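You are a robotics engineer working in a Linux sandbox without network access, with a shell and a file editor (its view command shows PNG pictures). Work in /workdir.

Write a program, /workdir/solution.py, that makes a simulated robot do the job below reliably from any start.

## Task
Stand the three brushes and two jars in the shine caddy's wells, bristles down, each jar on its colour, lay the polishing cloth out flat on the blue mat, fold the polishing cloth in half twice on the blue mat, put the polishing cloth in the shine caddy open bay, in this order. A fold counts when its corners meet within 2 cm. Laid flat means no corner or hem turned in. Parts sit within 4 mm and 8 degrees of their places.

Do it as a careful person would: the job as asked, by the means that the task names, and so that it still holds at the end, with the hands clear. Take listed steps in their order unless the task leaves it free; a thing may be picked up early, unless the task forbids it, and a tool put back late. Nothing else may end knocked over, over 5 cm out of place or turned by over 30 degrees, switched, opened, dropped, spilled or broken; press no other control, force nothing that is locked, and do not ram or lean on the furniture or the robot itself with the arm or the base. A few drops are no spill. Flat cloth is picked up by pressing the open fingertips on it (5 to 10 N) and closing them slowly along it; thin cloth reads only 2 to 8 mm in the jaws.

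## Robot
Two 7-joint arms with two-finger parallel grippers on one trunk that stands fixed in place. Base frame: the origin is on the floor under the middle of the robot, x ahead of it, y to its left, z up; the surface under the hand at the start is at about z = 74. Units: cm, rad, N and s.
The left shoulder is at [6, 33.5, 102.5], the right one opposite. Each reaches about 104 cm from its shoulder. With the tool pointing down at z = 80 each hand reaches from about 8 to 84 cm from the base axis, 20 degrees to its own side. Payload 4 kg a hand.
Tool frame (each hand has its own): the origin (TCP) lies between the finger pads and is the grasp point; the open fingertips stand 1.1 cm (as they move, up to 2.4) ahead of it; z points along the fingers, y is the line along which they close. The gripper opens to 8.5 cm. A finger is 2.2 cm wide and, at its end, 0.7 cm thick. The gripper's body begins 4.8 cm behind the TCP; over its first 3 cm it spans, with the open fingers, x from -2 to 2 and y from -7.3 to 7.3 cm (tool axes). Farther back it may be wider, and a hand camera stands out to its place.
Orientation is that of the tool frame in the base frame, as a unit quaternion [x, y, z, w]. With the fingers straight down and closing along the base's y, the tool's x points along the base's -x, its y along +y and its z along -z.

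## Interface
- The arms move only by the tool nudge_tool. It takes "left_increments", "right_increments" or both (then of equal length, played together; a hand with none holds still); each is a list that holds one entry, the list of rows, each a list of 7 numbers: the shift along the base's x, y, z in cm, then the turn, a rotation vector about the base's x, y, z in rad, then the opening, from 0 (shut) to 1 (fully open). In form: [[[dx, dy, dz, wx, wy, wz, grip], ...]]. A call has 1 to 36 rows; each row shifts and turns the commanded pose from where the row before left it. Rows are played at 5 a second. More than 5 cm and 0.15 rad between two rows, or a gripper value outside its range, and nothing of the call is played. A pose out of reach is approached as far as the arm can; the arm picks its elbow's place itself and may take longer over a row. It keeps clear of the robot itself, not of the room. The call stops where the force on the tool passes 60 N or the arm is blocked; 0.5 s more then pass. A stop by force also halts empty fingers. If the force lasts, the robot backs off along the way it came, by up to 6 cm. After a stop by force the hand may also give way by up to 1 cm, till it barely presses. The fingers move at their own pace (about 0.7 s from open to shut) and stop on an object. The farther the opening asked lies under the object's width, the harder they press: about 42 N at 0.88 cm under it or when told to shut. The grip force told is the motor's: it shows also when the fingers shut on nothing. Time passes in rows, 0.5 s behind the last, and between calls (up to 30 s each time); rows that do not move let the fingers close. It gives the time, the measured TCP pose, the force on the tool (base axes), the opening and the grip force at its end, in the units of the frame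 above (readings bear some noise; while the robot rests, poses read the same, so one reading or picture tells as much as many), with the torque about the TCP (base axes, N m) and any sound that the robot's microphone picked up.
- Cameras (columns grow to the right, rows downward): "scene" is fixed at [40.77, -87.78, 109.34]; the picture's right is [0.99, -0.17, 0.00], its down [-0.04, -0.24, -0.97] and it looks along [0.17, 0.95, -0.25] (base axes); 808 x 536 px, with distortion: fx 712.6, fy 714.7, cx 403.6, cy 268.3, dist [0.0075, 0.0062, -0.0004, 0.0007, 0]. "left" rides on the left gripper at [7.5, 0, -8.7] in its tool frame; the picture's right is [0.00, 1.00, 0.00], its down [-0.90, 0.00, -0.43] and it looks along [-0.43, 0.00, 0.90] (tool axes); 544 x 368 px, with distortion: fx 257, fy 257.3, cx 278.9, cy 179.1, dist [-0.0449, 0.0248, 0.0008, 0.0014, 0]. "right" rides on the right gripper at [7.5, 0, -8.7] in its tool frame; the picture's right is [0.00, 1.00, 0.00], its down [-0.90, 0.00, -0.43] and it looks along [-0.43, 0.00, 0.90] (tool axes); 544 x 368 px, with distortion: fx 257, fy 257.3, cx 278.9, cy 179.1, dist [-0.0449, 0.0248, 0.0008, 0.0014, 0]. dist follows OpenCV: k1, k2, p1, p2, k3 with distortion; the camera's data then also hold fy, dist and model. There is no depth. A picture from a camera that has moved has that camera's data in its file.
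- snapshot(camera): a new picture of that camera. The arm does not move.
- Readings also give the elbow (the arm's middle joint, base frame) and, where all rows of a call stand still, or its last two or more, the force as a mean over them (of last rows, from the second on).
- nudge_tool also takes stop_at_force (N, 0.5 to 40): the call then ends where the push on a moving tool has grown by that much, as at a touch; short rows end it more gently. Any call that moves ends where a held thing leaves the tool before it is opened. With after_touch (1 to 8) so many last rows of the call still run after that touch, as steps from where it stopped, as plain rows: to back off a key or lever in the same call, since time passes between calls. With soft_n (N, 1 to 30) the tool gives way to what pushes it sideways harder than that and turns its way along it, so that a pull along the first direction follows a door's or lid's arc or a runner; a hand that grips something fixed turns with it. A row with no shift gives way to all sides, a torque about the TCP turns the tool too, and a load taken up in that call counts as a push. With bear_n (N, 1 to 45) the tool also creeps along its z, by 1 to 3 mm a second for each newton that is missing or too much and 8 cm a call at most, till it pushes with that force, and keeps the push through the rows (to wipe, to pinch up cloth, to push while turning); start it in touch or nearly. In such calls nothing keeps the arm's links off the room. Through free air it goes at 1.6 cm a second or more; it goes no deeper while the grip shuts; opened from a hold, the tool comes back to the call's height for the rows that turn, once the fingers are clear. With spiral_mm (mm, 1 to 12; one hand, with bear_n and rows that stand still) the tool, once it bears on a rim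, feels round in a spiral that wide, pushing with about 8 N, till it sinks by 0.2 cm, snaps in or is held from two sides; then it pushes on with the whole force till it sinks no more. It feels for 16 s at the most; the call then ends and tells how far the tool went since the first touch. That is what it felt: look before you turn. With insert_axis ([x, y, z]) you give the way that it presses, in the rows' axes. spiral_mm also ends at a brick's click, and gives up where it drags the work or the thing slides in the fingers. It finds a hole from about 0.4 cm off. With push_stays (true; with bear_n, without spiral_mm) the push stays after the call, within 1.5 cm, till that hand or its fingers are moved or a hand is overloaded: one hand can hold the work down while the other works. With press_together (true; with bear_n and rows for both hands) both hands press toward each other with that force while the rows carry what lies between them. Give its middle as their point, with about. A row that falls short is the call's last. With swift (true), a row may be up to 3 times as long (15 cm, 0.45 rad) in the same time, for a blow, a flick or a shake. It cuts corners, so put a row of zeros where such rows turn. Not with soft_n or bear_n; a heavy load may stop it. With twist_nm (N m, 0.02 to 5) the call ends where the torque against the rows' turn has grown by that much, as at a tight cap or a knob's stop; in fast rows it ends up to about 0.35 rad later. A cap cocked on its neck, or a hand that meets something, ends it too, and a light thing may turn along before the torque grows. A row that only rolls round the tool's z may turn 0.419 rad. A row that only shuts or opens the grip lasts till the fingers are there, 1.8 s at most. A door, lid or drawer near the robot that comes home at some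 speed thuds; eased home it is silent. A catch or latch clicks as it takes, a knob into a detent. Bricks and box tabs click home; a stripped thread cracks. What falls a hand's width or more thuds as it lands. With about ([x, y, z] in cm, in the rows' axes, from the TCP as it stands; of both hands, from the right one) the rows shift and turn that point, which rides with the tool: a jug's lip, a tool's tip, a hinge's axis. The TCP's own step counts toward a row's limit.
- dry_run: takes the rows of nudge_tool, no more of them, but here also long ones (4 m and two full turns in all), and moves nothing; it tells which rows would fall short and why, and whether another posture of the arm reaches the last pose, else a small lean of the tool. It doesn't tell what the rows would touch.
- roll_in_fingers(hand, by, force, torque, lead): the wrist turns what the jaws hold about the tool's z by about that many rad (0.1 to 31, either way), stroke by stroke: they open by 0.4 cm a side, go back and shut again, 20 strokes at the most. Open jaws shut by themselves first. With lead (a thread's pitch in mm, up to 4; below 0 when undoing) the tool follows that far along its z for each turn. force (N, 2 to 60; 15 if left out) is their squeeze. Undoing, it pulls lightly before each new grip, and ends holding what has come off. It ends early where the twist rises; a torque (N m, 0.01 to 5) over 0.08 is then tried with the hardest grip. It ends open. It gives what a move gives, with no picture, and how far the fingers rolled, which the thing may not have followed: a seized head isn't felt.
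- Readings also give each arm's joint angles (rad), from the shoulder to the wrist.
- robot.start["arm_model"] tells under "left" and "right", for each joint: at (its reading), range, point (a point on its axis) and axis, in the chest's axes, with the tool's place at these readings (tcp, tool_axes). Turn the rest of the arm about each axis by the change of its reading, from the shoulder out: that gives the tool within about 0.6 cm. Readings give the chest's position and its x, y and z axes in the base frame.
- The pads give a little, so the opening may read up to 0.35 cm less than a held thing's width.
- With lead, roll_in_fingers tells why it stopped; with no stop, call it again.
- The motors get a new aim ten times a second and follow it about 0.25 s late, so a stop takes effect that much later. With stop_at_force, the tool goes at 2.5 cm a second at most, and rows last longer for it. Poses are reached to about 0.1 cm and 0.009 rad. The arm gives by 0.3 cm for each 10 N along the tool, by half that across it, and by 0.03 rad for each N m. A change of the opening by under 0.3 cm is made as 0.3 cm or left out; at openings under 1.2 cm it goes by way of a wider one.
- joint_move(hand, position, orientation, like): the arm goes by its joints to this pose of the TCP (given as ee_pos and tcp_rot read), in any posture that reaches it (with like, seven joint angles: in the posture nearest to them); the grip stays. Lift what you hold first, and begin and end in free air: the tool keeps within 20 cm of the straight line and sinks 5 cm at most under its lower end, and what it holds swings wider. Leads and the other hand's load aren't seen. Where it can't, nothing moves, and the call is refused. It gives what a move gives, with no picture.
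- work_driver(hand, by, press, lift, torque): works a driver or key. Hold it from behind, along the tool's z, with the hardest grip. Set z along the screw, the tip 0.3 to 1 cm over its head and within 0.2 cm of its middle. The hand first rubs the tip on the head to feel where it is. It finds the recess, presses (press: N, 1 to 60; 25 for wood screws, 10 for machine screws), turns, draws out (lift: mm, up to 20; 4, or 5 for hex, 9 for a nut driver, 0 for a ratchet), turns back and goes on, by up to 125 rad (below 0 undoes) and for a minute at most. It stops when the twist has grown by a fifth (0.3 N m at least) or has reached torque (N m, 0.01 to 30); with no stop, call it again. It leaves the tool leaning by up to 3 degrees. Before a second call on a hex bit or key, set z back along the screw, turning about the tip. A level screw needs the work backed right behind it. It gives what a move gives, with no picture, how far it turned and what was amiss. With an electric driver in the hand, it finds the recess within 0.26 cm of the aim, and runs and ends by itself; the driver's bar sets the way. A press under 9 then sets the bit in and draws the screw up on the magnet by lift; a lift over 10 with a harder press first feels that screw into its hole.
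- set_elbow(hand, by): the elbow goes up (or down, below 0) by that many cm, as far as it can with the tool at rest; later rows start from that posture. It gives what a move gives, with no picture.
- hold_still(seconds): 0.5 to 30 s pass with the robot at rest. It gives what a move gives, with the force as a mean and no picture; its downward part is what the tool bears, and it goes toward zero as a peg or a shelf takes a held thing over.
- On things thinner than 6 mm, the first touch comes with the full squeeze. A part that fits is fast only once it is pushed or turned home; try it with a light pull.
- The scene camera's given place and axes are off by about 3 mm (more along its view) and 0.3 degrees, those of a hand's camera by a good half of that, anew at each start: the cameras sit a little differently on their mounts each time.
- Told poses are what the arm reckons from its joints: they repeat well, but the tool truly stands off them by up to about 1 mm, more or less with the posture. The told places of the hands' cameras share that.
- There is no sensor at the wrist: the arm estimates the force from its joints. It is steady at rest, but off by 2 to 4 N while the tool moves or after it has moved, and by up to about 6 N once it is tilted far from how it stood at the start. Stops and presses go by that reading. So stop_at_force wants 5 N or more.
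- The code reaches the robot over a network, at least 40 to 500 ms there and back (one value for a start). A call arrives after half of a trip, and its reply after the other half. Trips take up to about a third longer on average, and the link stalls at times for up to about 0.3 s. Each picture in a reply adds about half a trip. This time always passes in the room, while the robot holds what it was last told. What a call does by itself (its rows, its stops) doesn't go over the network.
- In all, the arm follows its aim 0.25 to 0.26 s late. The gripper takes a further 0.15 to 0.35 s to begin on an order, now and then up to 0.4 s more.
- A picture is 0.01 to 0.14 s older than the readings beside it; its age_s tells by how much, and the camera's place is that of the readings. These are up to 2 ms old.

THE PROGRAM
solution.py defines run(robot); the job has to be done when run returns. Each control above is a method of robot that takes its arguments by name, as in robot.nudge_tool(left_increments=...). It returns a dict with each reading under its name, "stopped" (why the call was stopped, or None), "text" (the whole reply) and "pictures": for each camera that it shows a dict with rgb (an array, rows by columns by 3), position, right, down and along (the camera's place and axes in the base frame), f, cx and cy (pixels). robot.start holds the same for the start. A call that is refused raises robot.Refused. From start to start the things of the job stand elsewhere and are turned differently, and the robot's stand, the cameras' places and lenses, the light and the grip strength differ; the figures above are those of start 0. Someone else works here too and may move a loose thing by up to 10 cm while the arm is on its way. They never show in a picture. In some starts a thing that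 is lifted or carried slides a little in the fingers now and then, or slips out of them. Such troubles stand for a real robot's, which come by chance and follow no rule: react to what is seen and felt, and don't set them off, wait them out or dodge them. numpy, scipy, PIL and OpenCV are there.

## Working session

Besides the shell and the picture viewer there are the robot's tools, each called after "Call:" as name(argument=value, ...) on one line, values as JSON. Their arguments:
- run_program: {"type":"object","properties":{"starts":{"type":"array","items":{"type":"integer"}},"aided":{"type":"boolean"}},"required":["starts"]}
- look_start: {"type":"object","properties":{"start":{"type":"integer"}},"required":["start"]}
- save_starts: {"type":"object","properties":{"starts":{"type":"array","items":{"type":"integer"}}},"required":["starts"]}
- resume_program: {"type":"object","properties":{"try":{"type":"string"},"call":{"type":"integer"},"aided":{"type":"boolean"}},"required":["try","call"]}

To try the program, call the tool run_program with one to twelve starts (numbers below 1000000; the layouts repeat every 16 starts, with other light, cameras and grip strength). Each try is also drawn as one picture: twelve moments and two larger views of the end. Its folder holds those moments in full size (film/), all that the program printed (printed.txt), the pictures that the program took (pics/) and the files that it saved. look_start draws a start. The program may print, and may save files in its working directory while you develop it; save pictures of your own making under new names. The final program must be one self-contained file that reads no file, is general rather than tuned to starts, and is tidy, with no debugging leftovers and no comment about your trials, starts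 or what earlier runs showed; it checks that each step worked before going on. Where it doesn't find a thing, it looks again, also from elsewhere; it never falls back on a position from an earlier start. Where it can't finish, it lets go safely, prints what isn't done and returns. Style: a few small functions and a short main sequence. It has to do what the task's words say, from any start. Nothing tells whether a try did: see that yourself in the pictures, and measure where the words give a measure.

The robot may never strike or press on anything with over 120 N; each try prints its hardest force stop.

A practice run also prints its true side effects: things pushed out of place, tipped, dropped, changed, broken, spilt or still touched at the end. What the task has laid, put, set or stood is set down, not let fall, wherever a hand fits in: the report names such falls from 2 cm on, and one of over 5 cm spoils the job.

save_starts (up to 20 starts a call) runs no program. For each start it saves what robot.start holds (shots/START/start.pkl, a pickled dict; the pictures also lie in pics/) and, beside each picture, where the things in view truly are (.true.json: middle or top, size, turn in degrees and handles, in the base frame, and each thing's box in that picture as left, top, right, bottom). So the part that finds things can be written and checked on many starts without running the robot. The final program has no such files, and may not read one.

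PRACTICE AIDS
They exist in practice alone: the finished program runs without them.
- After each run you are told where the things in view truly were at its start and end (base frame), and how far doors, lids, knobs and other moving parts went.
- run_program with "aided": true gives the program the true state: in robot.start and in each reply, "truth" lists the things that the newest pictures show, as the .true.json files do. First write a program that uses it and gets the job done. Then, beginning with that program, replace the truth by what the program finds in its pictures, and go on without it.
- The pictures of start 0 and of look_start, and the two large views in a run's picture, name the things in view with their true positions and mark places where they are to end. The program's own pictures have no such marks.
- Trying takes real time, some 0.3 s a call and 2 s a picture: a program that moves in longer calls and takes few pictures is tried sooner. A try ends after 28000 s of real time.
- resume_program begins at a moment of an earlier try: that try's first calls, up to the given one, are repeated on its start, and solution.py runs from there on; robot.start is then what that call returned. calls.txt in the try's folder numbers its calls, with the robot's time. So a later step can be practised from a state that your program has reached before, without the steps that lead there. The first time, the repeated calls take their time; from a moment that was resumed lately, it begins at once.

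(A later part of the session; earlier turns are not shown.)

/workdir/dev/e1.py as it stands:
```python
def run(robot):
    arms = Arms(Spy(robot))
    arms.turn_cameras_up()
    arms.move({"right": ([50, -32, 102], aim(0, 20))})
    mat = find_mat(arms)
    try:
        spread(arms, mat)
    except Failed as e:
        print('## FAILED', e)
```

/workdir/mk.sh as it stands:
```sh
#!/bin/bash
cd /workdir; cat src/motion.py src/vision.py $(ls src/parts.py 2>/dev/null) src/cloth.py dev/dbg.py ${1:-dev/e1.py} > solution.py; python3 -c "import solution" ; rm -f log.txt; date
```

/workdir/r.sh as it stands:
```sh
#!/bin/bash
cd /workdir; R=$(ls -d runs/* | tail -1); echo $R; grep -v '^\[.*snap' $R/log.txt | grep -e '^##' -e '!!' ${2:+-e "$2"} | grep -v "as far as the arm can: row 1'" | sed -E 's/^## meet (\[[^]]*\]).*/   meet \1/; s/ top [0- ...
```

```bash
cd /workdir; sed -i 's/in ((56.6, 11.85, 47, 3.2, 0.75, 0).*/in ((56.9, 18, 47, 3.2, 1.2, 0), (56.4, 6, 47, 3.2, 1.2, 0), (57.3, 12.4, 47, 3.2, 1.2, 0), (68.5, 12, 25, 3.2, 1.2, 0)):/' dev/e14.py; ./mk.sh dev/e14.py
```

```text
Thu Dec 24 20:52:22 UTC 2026
```

Call:
resume_program(try="024_start4", call=109, aided=true)

```text
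start 4: the program ran to its end; ended at 279 s after 41 calls; force stops 0; side effects: none; picture: runs/030_start4/film.png
truly, at the start (base frame, cm): black cream jar middle [65.2, -13.6, 76.9], turned 0.0 degrees; brown cream jar middle [57.4, -13.6, 76.9], turned 0.0 degrees; dauber brush middle [71.8, -13.3, 78.7], turned -90.0 degrees; dauber brush middle [71.8, -21.3, 78.7], turned -90.0 degrees; shine brush middle [61.2, -21.3, 76.8], turned 0.0 degrees; polishing cloth middle [77.2, 4.6, 76.1], its own corners [[70.2, 12.6, 77.3], [68.8, 5.5, 74.2], [83.0, 1.4, 74.2], [86.7, 10.8, 76.1]], 25% lying open; blue mat top [70.8, 13.0, 74.1], turned -90.0 degrees; shine caddy open bay top [64.3, -17.3, 74.8], turned 0.0 degrees; thumb nut middle [55.8, -31.2, 74.7], turned -90.0 degrees; spacer middle [55.8, -36.8, 75.7], turned -90.0 degrees; thumb nut middle [62.0, -31.2, 74.7], turned -90.0 degrees; spacer middle [62.0, -36.8, 75.7], turned -90.0 degrees; thumb nut middle [68.2, -31.2, 74.7], turned -90.0 degrees; spacer middle [68.2, -36.8, 75.7], turned -90.0 degrees; sole brush middle [56.3, -46.5, 76.0], turned -88.0 degrees; sole brush middle [62.5, -46.5, 76.0], turned -91.0 degrees
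truly, at the end (base frame, cm): black cream jar middle [65.2, -13.6, 76.9], turned 0.0 degrees; brown cream jar middle [57.5, -13.7, 76.9], turned 0.0 degrees; dauber brush middle [71.8, -13.3, 78.7], turned -90.0 degrees; dauber brush middle [71.8, -21.3, 78.7], turned -90.0 degrees; shine brush middle [61.2, -21.3, 76.8], turned 0.0 degrees; polishing cloth middle [63.4, 11.7, 74.6], its own corners [[54.7, 1.2, 74.9], [56.6, -0.3, 74.7], [56.9, 24.6, 74.2], [55.3, 22.2, 74.2]], 47% lying open; blue mat top [70.8, 13.0, 74.1], turned -90.0 degrees; shine caddy open bay top [64.3, -17.3, 74.8], turned 0.0 degrees; suede brush middle [68.3, 36.3, 76.0], turned -2.0 degrees; navy cream jar middle [57.3, 36.3, 76.1], turned -90.0 degrees; lace box middle [81.0, 36.3, 75.3], turned 2.0 degrees; shiny stud middle [95.4, 14.8, 90.8], turned -90.0 degrees; football boot middle [98.3, 16.0, 82.0], turned -90.0 degrees; shine caddy middle [71.0, -17.3, 75.4], turned 0.0 degrees; thumb nut middle [55.8, -31.2, 74.7], turned -90.0 degrees; shiny stud middle [95.3, -7.0, 76.7], turned -90.0 degrees
truly, parts that move: brown carton right bottom flap turns from 90 (shut) to 0 (open) degrees: -0 at the start, -0 to -0 on the way, -0 at the end; brown carton right wall turns from 90 (shut) to 0 (open) degrees: 2 at the start, 2 to 2 on the way, 2 at the end
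```

```bash
cd /workdir; ./r.sh 40
```

```text
runs/030_start4
## [56.9 18. ] lean 47 gap 3.2 press 1.2 slow 0: touch 0.36 0.27 f 1.5 22.4 20.6 dt 6.0 w 0.44 0.29 top -3.2 lower -0.0
## [56.4  6. ] lean 47 gap 3.2 press 1.2 slow 0: touch 0.37 0.29 f 2.7 22.5 20.8 dt 2.6 w 0.29 0.21 top -2.5 lower -0.2
## [57.3 12.4] lean 47 gap 3.2 press 1.2 slow 0: touch 0.35 0.27 f 1.6 22.5 21.8 dt 2.5 w 0.52 0.23 top -2.1 lower -0.3
## [68.5 12. ] lean 25 gap 3.2 press 1.2 slow 0: touch 0.40 0.30 f 1.3 18.2 17.3 dt 2.6 w 0.21 0.21 lower 0.2
```

```bash
cd /workdir && ls && cat mk.sh r.sh lg.sh && cat src/motion.py src/vision.py
```

```text
crop.py
dev
lg.sh
mk.sh
mont.py
pics
r.sh
runs
shots
show.py
solution.py
src
start0
v
#!/bin/bash
cd /workdir; cat src/motion.py src/vision.py $(ls src/parts.py 2>/dev/null) src/cloth.py dev/dbg.py ${1:-dev/e1.py} > solution.py; python3 -c "import solution" ; rm -f log.txt; date
#!/bin/bash
cd /workdir; R=$(ls -d runs/* | tail -1); echo $R; grep -v '^\[.*snap' $R/log.txt | grep -e '^##' -e '!!' ${2:+-e "$2"} | grep -v "as far as the arm can: row 1'" | sed -E 's/^## meet (\[[^]]*\]).*/   meet \1/; s/ top [0-9.]+//; s/, approached as far as the arm can//' | tr -d "'" | cut -c1-200 | tail -${1:-30}
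#!/bin/bash
for r in /workdir/runs/$1*; do echo "== $(basename $r) $(grep -o 't=[0-9./]*' $r/log.txt | tail -1)"; grep -e '^##' -e '!!' $r/log.txt | sed -E 's/\[\[.*\]\]//; s/top [0-9.]+ //; s/^## //; s/ +/ /g; s/, approached as far as the arm can: row [0-9]+ \(row [0-9]+//; s/(!!.{50}).*/\1/' | tr -d "'" | uniq | cut -c1-${2:-130} | head -${3:-40}; done
import cv2
import numpy as np
from scipy.optimize import least_squares
from scipy.spatial.transform import Rotation

HANDS = ("left", "right")
OTHER = {"left": "right", "right": "left"}
SIDE = {"left": 1, "right": -1}
TABLE = 74.0
MAT = TABLE + 0.1
OPEN = 8.5
WRIST_TO_TCP = 30.95
WRIST_REACH = 71.5
CAMERA_ON_TOP = Rotation.from_quat([1, 0, 0, 0])
UP = np.array([0.0, 0.0, 1.0])


class Failed(Exception):
    """A step did not work out."""


# ---------------------------------------------------------------- geometry

def unit(v):
    return np.asarray(v, float) / (np.linalg.norm(v) + 1e-9)


def heading(degrees):
    return np.array([np.cos(np.radians(degrees)), np.sin(np.radians(degrees))])


def bearing(v):
    return np.degrees(np.arctan2(v[1], v[0]))


def wrap(degrees, period=360):
    return (degrees + period / 2) % period - period / 2


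def at(xy, z):
    return np.array([xy[0], xy[1], z], float)


def aim(yaw=0, lean=0, roll=0):
    """Tool pointing down, camera on the far side, leaning forward along the yaw (degrees)."""
    return Rotation.from_euler("ZXY", [yaw, roll, -lean], degrees=True) * CAMERA_ON_TOP


def angles(turn):
    yaw, roll, pitch = (turn * CAMERA_ON_TOP.inv()).as_euler("ZXY", degrees=True)
    return np.array([yaw, -pitch, roll])


def shoulder(hand):
    return np.array([6.0, 33.5 * SIDE[hand], 102.5])


def reaches(hand, point, turn):
    wrist = point - WRIST_TO_TCP * turn.apply(UP)
    return np.linalg.norm(wrist - shoulder(hand)) < WRIST_REACH


def least_lean(hand, points, yaw, least=0):
    """The smallest lean with which the hand reaches all the points, or None."""
    for lean in range(least, 56):
        if all(reaches(hand, p, aim(yaw, lean)) for p in points):
            return lean
    return None


def tip_ahead(gap):
    """How far the fingertips stand ahead of the TCP at this opening."""
    return 2.4 - 1.3 * (gap / OPEN) ** 2


# ---------------------------------------------------------------- arms

class Arms:
    """Moves both hands along straight legs and keeps track of their commanded poses."""

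    def __init__(self, robot):
        self.robot = robot
        self.reading = robot.start
        self.place, self.turn, self.gap = {}, {}, {}
        for hand in HANDS:
            self.sync(hand)
            self.gap[hand] = OPEN

    def sync(self, hand):
        self.place[hand] = self.tcp(hand)
        self.turn[hand] = Rotation.from_quat(self.reading[hand + "_tcp_rot"])

    def tcp(self, hand):
        return np.array(self.reading[hand + "_ee_pos"], float)

    def width(self, hand):
        return self.reading[hand + "_finger_gap"]

    def force(self, hand):
        return np.array(self.reading[hand + "_ft_force"], float)

    def look(self, camera):
        return self.robot.snapshot(camera=camera)["pictures"][camera]

    def play(self, rows, **options):
        """Plays rows for one or both hands; True if all of them were played in full."""
        for first in range(0, len(next(iter(rows.values()))), 36):
            part = {hand: np.array(own[first:first + 36], float) for hand, own in rows.items()}
            self.reading = self.robot.nudge_tool(
                **{hand + "_increments": [own.tolist()] for hand, own in part.items()}, **options)
            cut = bool(self.reading["stopped"]) or "out of reach" in self.reading["text"]
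            for hand, own in part.items():
                self.place[hand] = self.place[hand] + own[:, :3].sum(0)
                for row in own:
                    self.turn[hand] = Rotation.from_rotvec(row[3:6]) * self.turn[hand]
                self.gap[hand] = own[-1, 6] * OPEN
                if cut or np.linalg.norm(self.place[hand] - self.tcp(hand)) > 0.8:
                    self.sync(hand)
            if cut:
                return False
        return True

    def move(self, *legs, step=4.0, ease=False, rest=0, **options):
        """Each leg maps hands to (place, turn, gap), where None or a missing item means no change."""
        hands = [hand for hand in HANDS if any(hand in leg for leg in legs)]
        now = {hand: (self.place[hand], self.turn[hand], self.gap[hand]) for hand in hands}
        rows = {hand: [] for hand in hands}
        for leg in legs:
            goal = {hand: [old if new is None else new for old, new in
                           zip(now[hand], [*leg.get(hand, ()), None, None, None])] for hand in hands}
            count = max(self.rows_needed(now[hand], goal[hand], step) for hand in hands)
            share = np.linspace(0, 1, int(np.ceil(count * (1.6 if ease else 1))) + 1)
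            if ease:
                share = (1 - np.cos(np.pi * share)) / 2
            for hand in hands:
                rows[hand] += self.rows_between(now[hand], goal[hand], share)
            now = goal
        for hand in hands:
            rows[hand] += [[0] * 6 + [now[hand][2] / OPEN]] * rest
        return self.play(rows, **options)

    @staticmethod
    def rows_needed(start, goal, step):
        yaw, lean, roll = np.abs(angles(goal[1]) - angles(start[1]))
        return max(1, np.linalg.norm(np.subtract(goal[0], start[0])) / step, (np.hypot(yaw, lean) + roll) / 8.2)

    @staticmethod
    def rows_between(start, goal, share):
        shifts = np.outer(np.diff(share), np.subtract(goal[0], start[0]))
        turns = [aim(*((1 - s) * angles(start[1]) + s * angles(goal[1]))) for s in share]
        return [[*shift, *(after * before.inv()).as_rotvec(), goal[2] / OPEN]
                for shift, before, after in zip(shifts, turns, turns[1:])]

    def raise_elbows(self, hands=HANDS):
        for hand in hands:
            self.reading = self.robot.set_elbow(hand=hand, by=30)

    def turn_cameras_up(self):
        """Half a turn of each wrist, the way its joint allows, so that leaning lifts the camera."""
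        self.play({hand: [[0, 0, 0, 0, 0, np.sign(self.reading[hand + "_joint angles"][6]) * SIDE[hand] * np.pi / 8, 1]] * 8
                   for hand in HANDS})


# ---------------------------------------------------------------- pictures

def project(picture, points):
    """Pixel coordinates of points given in the base frame."""
    ray = np.asarray(points, float) - picture["position"]
    depth = np.maximum(ray @ picture["along"], 1e-3)
    x = np.clip(ray @ picture["right"] / depth, -2, 2)
    y = np.clip(ray @ picture["down"] / depth, -2, 2)
    k1, k2, p1, p2, k3 = picture["dist"]
    r2 = x * x + y * y
    gain = 1 + r2 * (k1 + r2 * (k2 + r2 * k3))
    u = x * gain + 2 * p1 * x * y + p2 * (r2 + 2 * x * x)
    v = y * gain + 2 * p2 * x * y + p1 * (r2 + 2 * y * y)
    return np.stack([picture["f"] * u + picture["cx"], picture["fy"] * v + picture["cy"]], -1)


def rays(picture, pixels):
    """Unit directions in the base frame of the lines of sight through the pixels."""
    lens = np.array([[picture["f"], 0, picture["cx"]], [0, picture["fy"], picture["cy"]], [0, 0, 1]])
    flat = cv2.undistortPoints(np.asarray(pixels, float).reshape(-1, 1, 2), lens, np.asarray(picture["dist"], float))
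    sight = flat[:, 0] @ np.array([picture["right"], picture["down"]]) + picture["along"]
    return sight / np.linalg.norm(sight, axis=1, keepdims=True)


def sample(picture, points):
    """Colours that the picture shows at a 2-D array of points; black outside it."""
    pixels = project(picture, points).astype(np.float32)
    return cv2.remap(picture["rgb"], pixels[..., 0], pixels[..., 1], cv2.INTER_LINEAR)


class Plan:
    """A picture redrawn as a map of the level plane at height z."""

    def __init__(self, picture, z, low, high, cell=0.1):
        self.low, self.cell = np.array(low, float), cell
        x, y = np.meshgrid(np.arange(low[0], high[0], cell), np.arange(low[1], high[1], cell))
        self.xy = np.dstack([x, y])
        self.rgb = sample(picture, np.dstack([x, y, np.full_like(x, z)]))

    def lookup(self, layer, spots):
        """The values of a layer of this map at spots given in cm."""
        cells = np.clip(np.round((spots - self.low) / self.cell).astype(int), 0, np.array(layer.shape[1::-1]) - 1)
        return layer[cells[..., 1], cells[..., 0]]

    def outlines(self, mask, least_area):
        """Outlines of the mask's patches in cm, the largest first."""
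        mask = cv2.morphologyEx(mask.astype(np.uint8), cv2.MORPH_OPEN, np.ones((3, 3), np.uint8))
        found = cv2.findContours(mask, cv2.RETR_EXTERNAL, cv2.CHAIN_APPROX_NONE)[0]
        found = [c[:, 0] * self.cell + self.low for c in found]
        return sorted((c for c in found if area(c) > least_area), key=area, reverse=True)


def area(outline):
    return cv2.contourArea(outline.astype(np.float32))


def disc(radius):
    return cv2.getStructuringElement(cv2.MORPH_ELLIPSE, (2 * radius + 1, 2 * radius + 1))


def channels(rgb):
    return cv2.split(cv2.GaussianBlur(rgb, (0, 0), 1.0).astype(np.float32) + 4)


def green(rgb):
    r, g, b = channels(rgb)
    return (g > 1.17 * r) & (g > 1.04 * b) & (g > 25)


def blue(rgb):
    r, g, b = channels(rgb)
    return (b > 1.45 * r) & (b > 1.2 * g) & (b > 40)
```

```bash
cd /workdir && cat src/cloth.py dev/dbg.py dev/lib.py
```

```text
# ---------------------------------------------------------------- seeing the cloth

CLOTH_LONG, CLOTH_SHORT = 33.0, 25.7
FAR, NEAR = np.array([1.0, 0.0]), np.array([-1.0, 0.0])
RING = np.array([heading(a) for a in range(0, 360, 4)])


class Mat:
    """The blue mat: the middle of its free part and the y of its left edge."""

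    def __init__(self, middle, left):
        self.middle, self.left = np.array(middle, float), left

    def above(self, ahead, aside, height):
        return at(self.middle + [ahead, aside], MAT + height)


class Cloth:
    """The cloth as one picture from above shows it."""

    def __init__(self, picture, mat, z=MAT + 0.15):
        self.plan = Plan(picture, z, mat.middle - [24, 34], (mat.middle[0] + 26, mat.left + 2))
        self.mask = green(self.plan.rgb)
        found = self.plan.outlines(self.mask, 8)
        if not found:
            raise Failed("the cloth is not in sight")
        self.outline, self.rims = found[0], np.vstack(found)

    def around(self, tips, radius):
        """Which points of a ring around each tip lie on the cloth."""
        return self.plan.lookup(self.mask, np.asarray(tips)[..., None, :] + radius * RING)

    def inward(self, tip):
        return unit(RING[self.around(tip, 3.0)].sum(0))

    def tip_along(self, way, near=None):
        """The farthest point along a direction, of the whole outline or of its part near a spot."""
        part = self.outline if near is None else self.rims[np.linalg.norm(self.rims - near, axis=1) < 4]
        if not len(part):
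            raise Failed("the cloth's corner is not where it was")
        return part[np.argmax(part @ way)]

    def flaws(self, tips):
        """How unlike a lone, square corner the cloth looks at these tips; about 0.3 for a true one."""
        shade = np.log(cv2.GaussianBlur(self.plan.rgb[..., 1].astype(np.float32) + 10, (0, 0), 1.3))
        lines = np.hypot(*np.gradient(shade, self.plan.cell)) * cv2.erode(self.mask.astype(np.uint8), disc(4))
        lines = cv2.dilate(cv2.blur(lines, (4, 4)), disc(35))
        shape = sum(np.abs(self.around(tips, radius).mean(-1) - 0.26) for radius in (1.5, 3.0, 4.5))
        return 3 * shape + self.plan.lookup(lines, tips)

    def corner(self, ahead, aside):
        return self.tip_along(np.array([ahead, aside], float))


def park(hand, mat):
    """Beside the mat, looking across it."""
    return [50, mat.middle[1] + 30 * SIDE[hand], 102], aim(-30 * SIDE[hand], 30), OPEN


def survey(arms, hand, spot, height=36):
    """A picture from above the spot with the fingers out of the way."""
    yaw = np.clip(bearing(spot - shoulder(hand)[:2]), -20, 20)
    arms.move({hand: (at(spot - 0.36 * height * heading(yaw), MAT + height), aim(yaw, 30), OPEN)})
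    return arms.look(hand)


def find_mat(arms):
    for spot in ([70, 8], [66, 16], [66, -2]):
        plan = Plan(survey(arms, "left", np.array(spot, float)), MAT, (42, -35), (100, 50), 0.2)
        for outline in plan.outlines(blue(plan.rgb), 300):
            size = np.ptp(outline, axis=0)
            print("mat", outline.min(0), outline.max(0))
            if 33 < size[0] < 41 and 26 < size[1] < 41:
                side = outline[np.abs(outline[:, 1] - outline[:, 1].max()) < 3]
                right = max(outline[np.abs(outline[:, 0] - x) < 1][:, 1].min() for x in side[:, 0].min() + np.array([3, 8]))
                return Mat([(side[:, 0].min() + side[:, 0].max()) / 2, (side[:, 1].max() + right) / 2], side[:, 1].max())
    raise Failed("the blue mat was not found")


def look_at_cloth(arms, mat):
    arms.move({"right": park("right", mat)})
    return Cloth(survey(arms, "left", mat.middle), mat)


# ---------------------------------------------------------------- handling the cloth

def tcp_over(spot, turn, gap):
    """TCP at which the lowest part of the fingertips meets the mat at the spot."""
    across, along = turn.apply([1, 0, 0]), turn.apply(UP)
    place = at(spot, MAT) - tip_ahead(gap) * along + 1.1 * np.clip(across[2] / 0.4, -1, 1) * across
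    place[2] = MAT - tip_ahead(gap) * along[2] + 1.1 * abs(across[2])
    return place


def pinch_turn(hand, spot, along, slack=30):
    """A turn of the tool that reaches the spot and closes across the given direction, or None."""
    options = []
    for off in range(-slack, slack + 1, 5):
        for yaw in wrap(bearing(along) + off + np.array([0, 180])):
            lean = least_lean(hand, [at(spot, MAT + 11)], yaw)
            if lean is not None and -110 < SIDE[hand] * yaw < 75:
                options.append((lean + 0.7 * abs(off) + 0.05 * abs(yaw), yaw, lean))
    return aim(*min(options)[1:]) if options else None


def pinch(arms, hand, spot, turn, gap, press=0.1):
    """Presses the open fingertips on the cloth and closes them along it; True if they hold cloth."""
    place = tcp_over(spot, turn, gap)
    arms.move({hand: (place + 1.0 * UP, turn, gap)})
    arms.move({hand: (place - 0.8 * UP,)}, step=0.3, stop_at_force=5)
    print("   touch", round(arms.tcp(hand)[2] - place[2], 2))
    arms.move({hand: (arms.place[hand] - press * UP,)}, {hand: (None, None, 0)}, rest=1)
    arms.move({hand: (arms.place[hand] + (0.5 + press) * UP,)})
    return holds_cloth(arms, hand)


def holds_cloth(arms, hand):
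    return arms.gap[hand] == 0 and arms.width(hand) > 0.05


def take_tip(arms, hand, mat, tip, inward, turn=None):
    """Looks at the tip from close by, then pinches it."""
    turn = pinch_turn(hand, tip, inward) if turn is None else turn
    if turn is None:
        raise Failed("the cloth lies out of reach")
    for inset, gap in ((1.3, 3.2), (1.7, 3.6), (2.2, 4.2)):
        arms.move({hand: (None, None, gap)}, {hand: (tcp_over(tip + inset * inward, turn, gap) + 9 * UP, turn)})
        cloth = Cloth(arms.look(hand), mat)
        tip = cloth.tip_along(-inward, tip)
        print("   tip", tip.round(1), inward.round(2), cloth.inward(tip), angles(turn).round())
        if pinch(arms, hand, tip + inset * unit(inward + cloth.inward(tip)), turn, gap):
            return
    raise Failed("the cloth could not be pinched")


def carry(arms, *legs, **options):
    """A move after which the shut hands must still hold the cloth."""
    arms.move(*legs, **options)
    if any(arms.gap[hand] == 0 and not holds_cloth(arms, hand) for hand in HANDS):
        raise Failed("the cloth slipped out of the fingers")


def let_go(arms, hands, gap=4.5):
    arms.move({hand: (None, None, gap) for hand in hands}, rest=1)
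    arms.move({hand: (arms.place[hand] + 12 * UP,) for hand in hands})


def abreast(centre, span, lean, yaw=25):
    """Both hands side by side, their fingertips this far apart around the centre."""
    turns = {hand: aim(-yaw * SIDE[hand], lean) for hand in HANDS}
    return {hand: (centre + [0, SIDE[hand] * span / 2, 0] - tip_ahead(0) * turn.apply(UP), turn)
            for hand, turn in turns.items()}


def fingertips(arms, hand):
    return arms.tcp(hand) + tip_ahead(0) * arms.turn[hand].apply(UP)


def stretch(arms, centre, slack_span, full_span):
    """Brings both hands side by side and draws them apart until the cloth is taut; the span reached."""
    carry(arms, abreast(centre, slack_span, 40), ease=True)
    carry(arms, abreast(centre, full_span, 40), step=0.4, stop_at_force=5)
    return np.linalg.norm(fingertips(arms, "left") - fingertips(arms, "right"))


def trail(arms, hand, mat):
    """Lets the cloth hang from one hand and draws it over the mat, so that its lowest corner trails."""
    side = SIDE[hand]
    carry(arms, {hand: (arms.place[hand] + 15 * UP,), OTHER[hand]: park(OTHER[hand], mat)})
    carry(arms, {hand: (mat.above(-15, -9 * side, 44), aim(-45 * side, 45))}, ease=True, rest=4)
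    carry(arms, {hand: (mat.above(1, 0, 31),)}, {hand: (mat.above(16, 9 * side, 15), aim(-40 * side, 42))}, step=2)
    return unit([31, 18 * side])


def set_down(arms, mat):
    """Lays whatever the hands still hold on the mat and opens them."""
    holders = [hand for hand in HANDS if holds_cloth(arms, hand)][:1]
    others = [hand for hand in HANDS if hand not in holders]
    arms.move({hand: (None, None, 4.5) for hand in others}, rest=1)
    arms.move({hand: (at(arms.place[hand], max(arms.place[hand][2], MAT + 20)),) for hand in others})
    for hand in holders:
        try:
            if arms.place[hand][2] > MAT + 17:
                trail(arms, hand, mat)
            carry(arms, {hand: (at(arms.place[hand], MAT + 4),)}, step=2)
        except Failed:
            pass
        let_go(arms, [hand])


# ---------------------------------------------------------------- laying the cloth out

def take_neatest_corner(arms, mat, cloth):
    for tip in cloth.outline[np.argsort(cloth.flaws(cloth.outline))]:
        hand = "left" if tip[1] > mat.middle[1] - 4 else "right"
        if pinch_turn(hand, tip, cloth.inward(tip)) is not None:
            print("## neatest", tip, cloth.flaws(tip))
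            arms.move({OTHER[hand]: park(OTHER[hand], mat)})
            take_tip(arms, hand, mat, tip, cloth.inward(tip))
            return hand
    raise Failed("the cloth lies out of reach")


def take_diagonal(arms, mat, holder):
    """From one corner in a hand to two opposite corners, one in each hand."""
    for _ in range(3):
        way, taker = trail(arms, holder, mat), OTHER[holder]
        yaw = -45 * SIDE[taker]
        arms.move({taker: (mat.above(-7, 0, 24) - at(8 * heading(yaw), 0), aim(yaw, 28), OPEN)})
        cloth = Cloth(arms.look(taker), mat)
        tip = cloth.tip_along(-way)
        length = np.linalg.norm(fingertips(arms, holder) - at(tip, MAT))
        mark(arms, f"trailed {length:.1f} flaws {cloth.flaws(tip):.2f}")
        if length < 27:
            raise Failed("the cloth hangs doubled")
        take_tip(arms, taker, mat, tip, cloth.inward(tip))
        span = stretch(arms, mat.above(2, 0, 25), min(length, 31), 43)
        mark(arms, f"diagonal {span:.1f}")
        if span > 35:
            return span
        arms.move({holder: (None, None, 4.0)}, rest=1)
        holder = taker
    raise Failed("the cloth does not open")


def take_short_edge(arms, mat, span):
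    """From the diagonal to the two corners of a short edge, one in each hand."""
    carry(arms, abreast(mat.above(15, 0, 20), span - 2, 42), ease=True, rest=2)
    carry(arms, abreast(mat.above(0, 0, 9), span - 3, 42), abreast(mat.above(-13, 0, 4), 28, 45), step=2)
    mark(arms, "laid diagonal")
    tip = max((Cloth(arms.look(hand), mat).tip_along(FAR) for hand in HANDS), key=lambda tip: tip[0])
    free = "right" if tip[1] > mat.middle[1] else "left"
    let_go(arms, [free])
    cloth = Cloth(survey(arms, free, mat.middle + [0, 3 * SIDE[free]], 26), mat)
    tip = cloth.tip_along(FAR, tip)
    take_tip(arms, free, mat, tip, cloth.inward(tip))
    mark(arms, "took side")


def take_end(arms, mat, cloth, end):
    """Pinches both corners of the near (-1) or far (1) end of the cloth."""
    for hand in HANDS:
        tip, inward = cloth.corner(end, SIDE[hand]), -unit([end, SIDE[hand]])
        arms.move({OTHER[hand]: park(OTHER[hand], mat)} if hand == "left" else {hand: (None,)})
        take_tip(arms, hand, mat, tip, inward, pinch_turn(hand, tip, inward, 0 if end < 0 else 45))
    mark(arms, f"took end {end}")


def lay(arms, mat, end):
    """Lets the cloth hang from a short edge and lays it out, finishing at the near (-1) or far (1) end."""
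    span = stretch(arms, mat.above(-6, 0, 35), 19, 27)
    mark(arms, f"edge {span:.1f}")
    if not 17 < span < 26:
        raise Failed("the hands do not hold a short edge")
    span = min(span - 0.5, CLOTH_SHORT - 2.2)
    if end < 0:
        carry(arms, abreast(mat.above(17, 0, 33), span, 48), ease=True, rest=4)
        carry(arms, abreast(mat.above(2, 0, 19), span, 30), abreast(mat.above(-11, 0, 4.5), span, 10, 40),
              abreast(mat.above(-15.5, 0, 0.4), span, 0, 45), step=1.5)
    else:
        carry(arms, abreast(mat.above(-16, 0, 33), span, 20), ease=True, rest=4)
        carry(arms, abreast(mat.above(-2, 0, 19), span, 35, 15), abreast(mat.above(11, 0, 5), span, 35, 0),
              abreast(mat.above(15, 0, 1.5), span, 36, 0), step=2)
    mark(arms, f"laid {end}")
    let_go(arms, HANDS)


def lies_flat(cloth):
    box = cv2.minAreaRect(cloth.outline.astype(np.float32))
    short, long = sorted(box[1])
    missing = [np.linalg.norm(cloth.outline - corner, axis=1).min() for corner in cv2.boxPoints(box)]
    print("## flat?", np.round(box[0], 1), round(short, 1), round(long, 1), round(box[2]), np.round(missing, 1), round(area(cloth.outline)))
    return long > CLOTH_LONG - 1.2 and short > CLOTH_SHORT - 1.2 and max(missing) < 1.3 and area(cloth.outline) > 0.95 * CLOTH_LONG * CLOTH_SHORT


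def spread(arms, mat):
    """Opens the cloth and lays it flat with its long sides pointing away from the robot."""
    for _ in range(12):
        cloth = look_at_cloth(arms, mat)
        mark(arms, "look")
        if lies_flat(cloth):
            return cloth
        flaws = {end: max(cloth.flaws(cloth.corner(end, side)) for side in (1, -1)) for end in (-1, 1)}
        print("## flaws", flaws)
        end = -1 if flaws[-1] < max(0.8, flaws[1]) else 1
        try:
            if area(cloth.outline) > 0.68 * CLOTH_LONG * CLOTH_SHORT and flaws[end] < 1.2:
                take_end(arms, mat, cloth, end)
                lay(arms, mat, end)
            else:
                take_short_edge(arms, mat, take_diagonal(arms, mat, take_neatest_corner(arms, mat, cloth)))
                lay(arms, mat, 1)
        except Failed as trouble:
            print("## trouble", trouble)
            set_down(arms, mat)
    raise Failed("the cloth could not be laid flat")

# ---- debugging
import time, pickle
_log = open('log.txt', 'w')
def print(*a):
    _log.write(' '.join(map(str, a)) + '\n'); _log.flush()
np.set_printoptions(precision=2, suppress=True, legacy='1.25')
class Spy:
    def __init__(s, robot):
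        s.r = robot; s.n = 0; s.Refused = robot.Refused; s.start = robot.start; s.truth = robot.start.get('truth', []); s.t0 = time.time()
        if 'left_ee_pos' not in s.start: s.start = robot.hold_still(seconds=0.5)
    def __getattr__(s, name):
        def call(**kw):
            L = getattr(s.r, name)(**kw); s.n += 1
            s.truth = L.get('truth', [])
            if name == 'snapshot':
                print(f"[{s.n}] snap {kw['camera']}")
            elif 'time_s' in L:
                hs = [h for h in ('left', 'right') if h + '_increments' in kw]
                print(f"[{s.n}] t={L['time_s']}/{time.time()-s.t0:.0f}{' STOP' if L['stopped'] else ''}", *[f"{h[0]} p={L[h+'_ee_pos']} a={angles(Rotation.from_quat(L[h+'_tcp_rot'])).round().astype(int).tolist()} f={L[h+'_ft_force']} gap={L[h+'_finger_gap']} e={np.round(L[h+'_elbow']).astype(int).tolist()} q={np.round(L[h+'_joint angles'],1).tolist()}" for h in hs])
                extra = [l[:120] for l in L['text'].split('\n') if not l.startswith(('time_s', 'left_', 'right_', 'chest', 'left joints', 'right joints')) and 'as much as was asked' not in l]
                if extra: print('   !!', extra)
            return L
        return call
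def truth(arms, name):
    return [t for t in arms.robot.truth if t['name'] == name]
def mark(arms, text, snap=True):
    if snap and 'truth' in arms.robot.r.start: arms.look('scene')
    t = truth(arms, 'polishing cloth')
    if not t: return print('##', text)
    c = np.array(t[0]['own_corners'])
    tips = {h: arms.tcp(h) + 1.6 * arms.turn[h].apply(UP) for h in HANDS if arms.gap[h] == 0}
    near = {h[0]: (int(np.argmin(np.linalg.norm(c - p, axis=1))), round(float(np.min(np.linalg.norm(c - p, axis=1))), 1)) for h, p in tips.items()}
    print('##', text, near, c.tolist(), 'open', t[0]['lies_open'], 'top', t[0]['top_z'], 'edges', np.linalg.norm(c - np.roll(c, -1, 0), axis=1).round(1))
def resume(robot):
    arms = Arms(Spy(robot))
    for h in HANDS: arms.gap[h] = 0 if arms.width(h) < 1 else min(OPEN, arms.width(h))
    return arms
def meet(arms):
    c = np.array(truth(arms, 'polishing cloth')[0]['own_corners'])
    print('## meet', [(f'{i}{j}', round(float(np.linalg.norm(c[i] - c[j])), 1)) for i in range(4) for j in range(i) if np.linalg.norm(c[i] - c[j]) < 8], str(c.tolist()).replace('[[', '(').replace(']]', ')'))
def look_box(arms, mat):
    c = look_at_cloth(arms, mat)
    print('## box', cv2.minAreaRect(c.outline.astype(np.float32)))
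    mark(arms, 'end'); meet(arms)
    return c
def tips_at(points, turns):
    return {h: (points[h] - 2.4 * turns[h].apply(UP), turns[h]) for h in HANDS}
def edge_pinch(arms, hand, edge, inward, turn, gap, k, press=0.2):
    place = tcp_over(edge + (gap / 2 - 0.4) * inward, turn, gap)
    arms.move({hand: (place + 4 * UP, turn, gap)}, {hand: (place + 1.0 * UP,)})
    arms.move({hand: (place - 0.8 * UP,)}, step=0.3, stop_at_force=5)
    print("##   touch", round(arms.tcp(hand)[2] - place[2], 2))
    p = arms.place[hand] - press * UP
    legs = [{hand: (p,)}] + [{hand: (p + at(inward, 0) * k * (gap - g) / 2, None, g)} for g in np.arange(gap - 0.5, 1.3, -0.5)]
    arms.move(*legs, {hand: (p + at(inward, 0) * k * gap / 2, None, 0)}, rest=1)
    print('##  closed', arms.width(hand), arms.force(hand), arms.reading['time_s'])
    arms.move({hand: (arms.place[hand] + 0.6 * UP,)})
    return holds_cloth(arms, hand)
```

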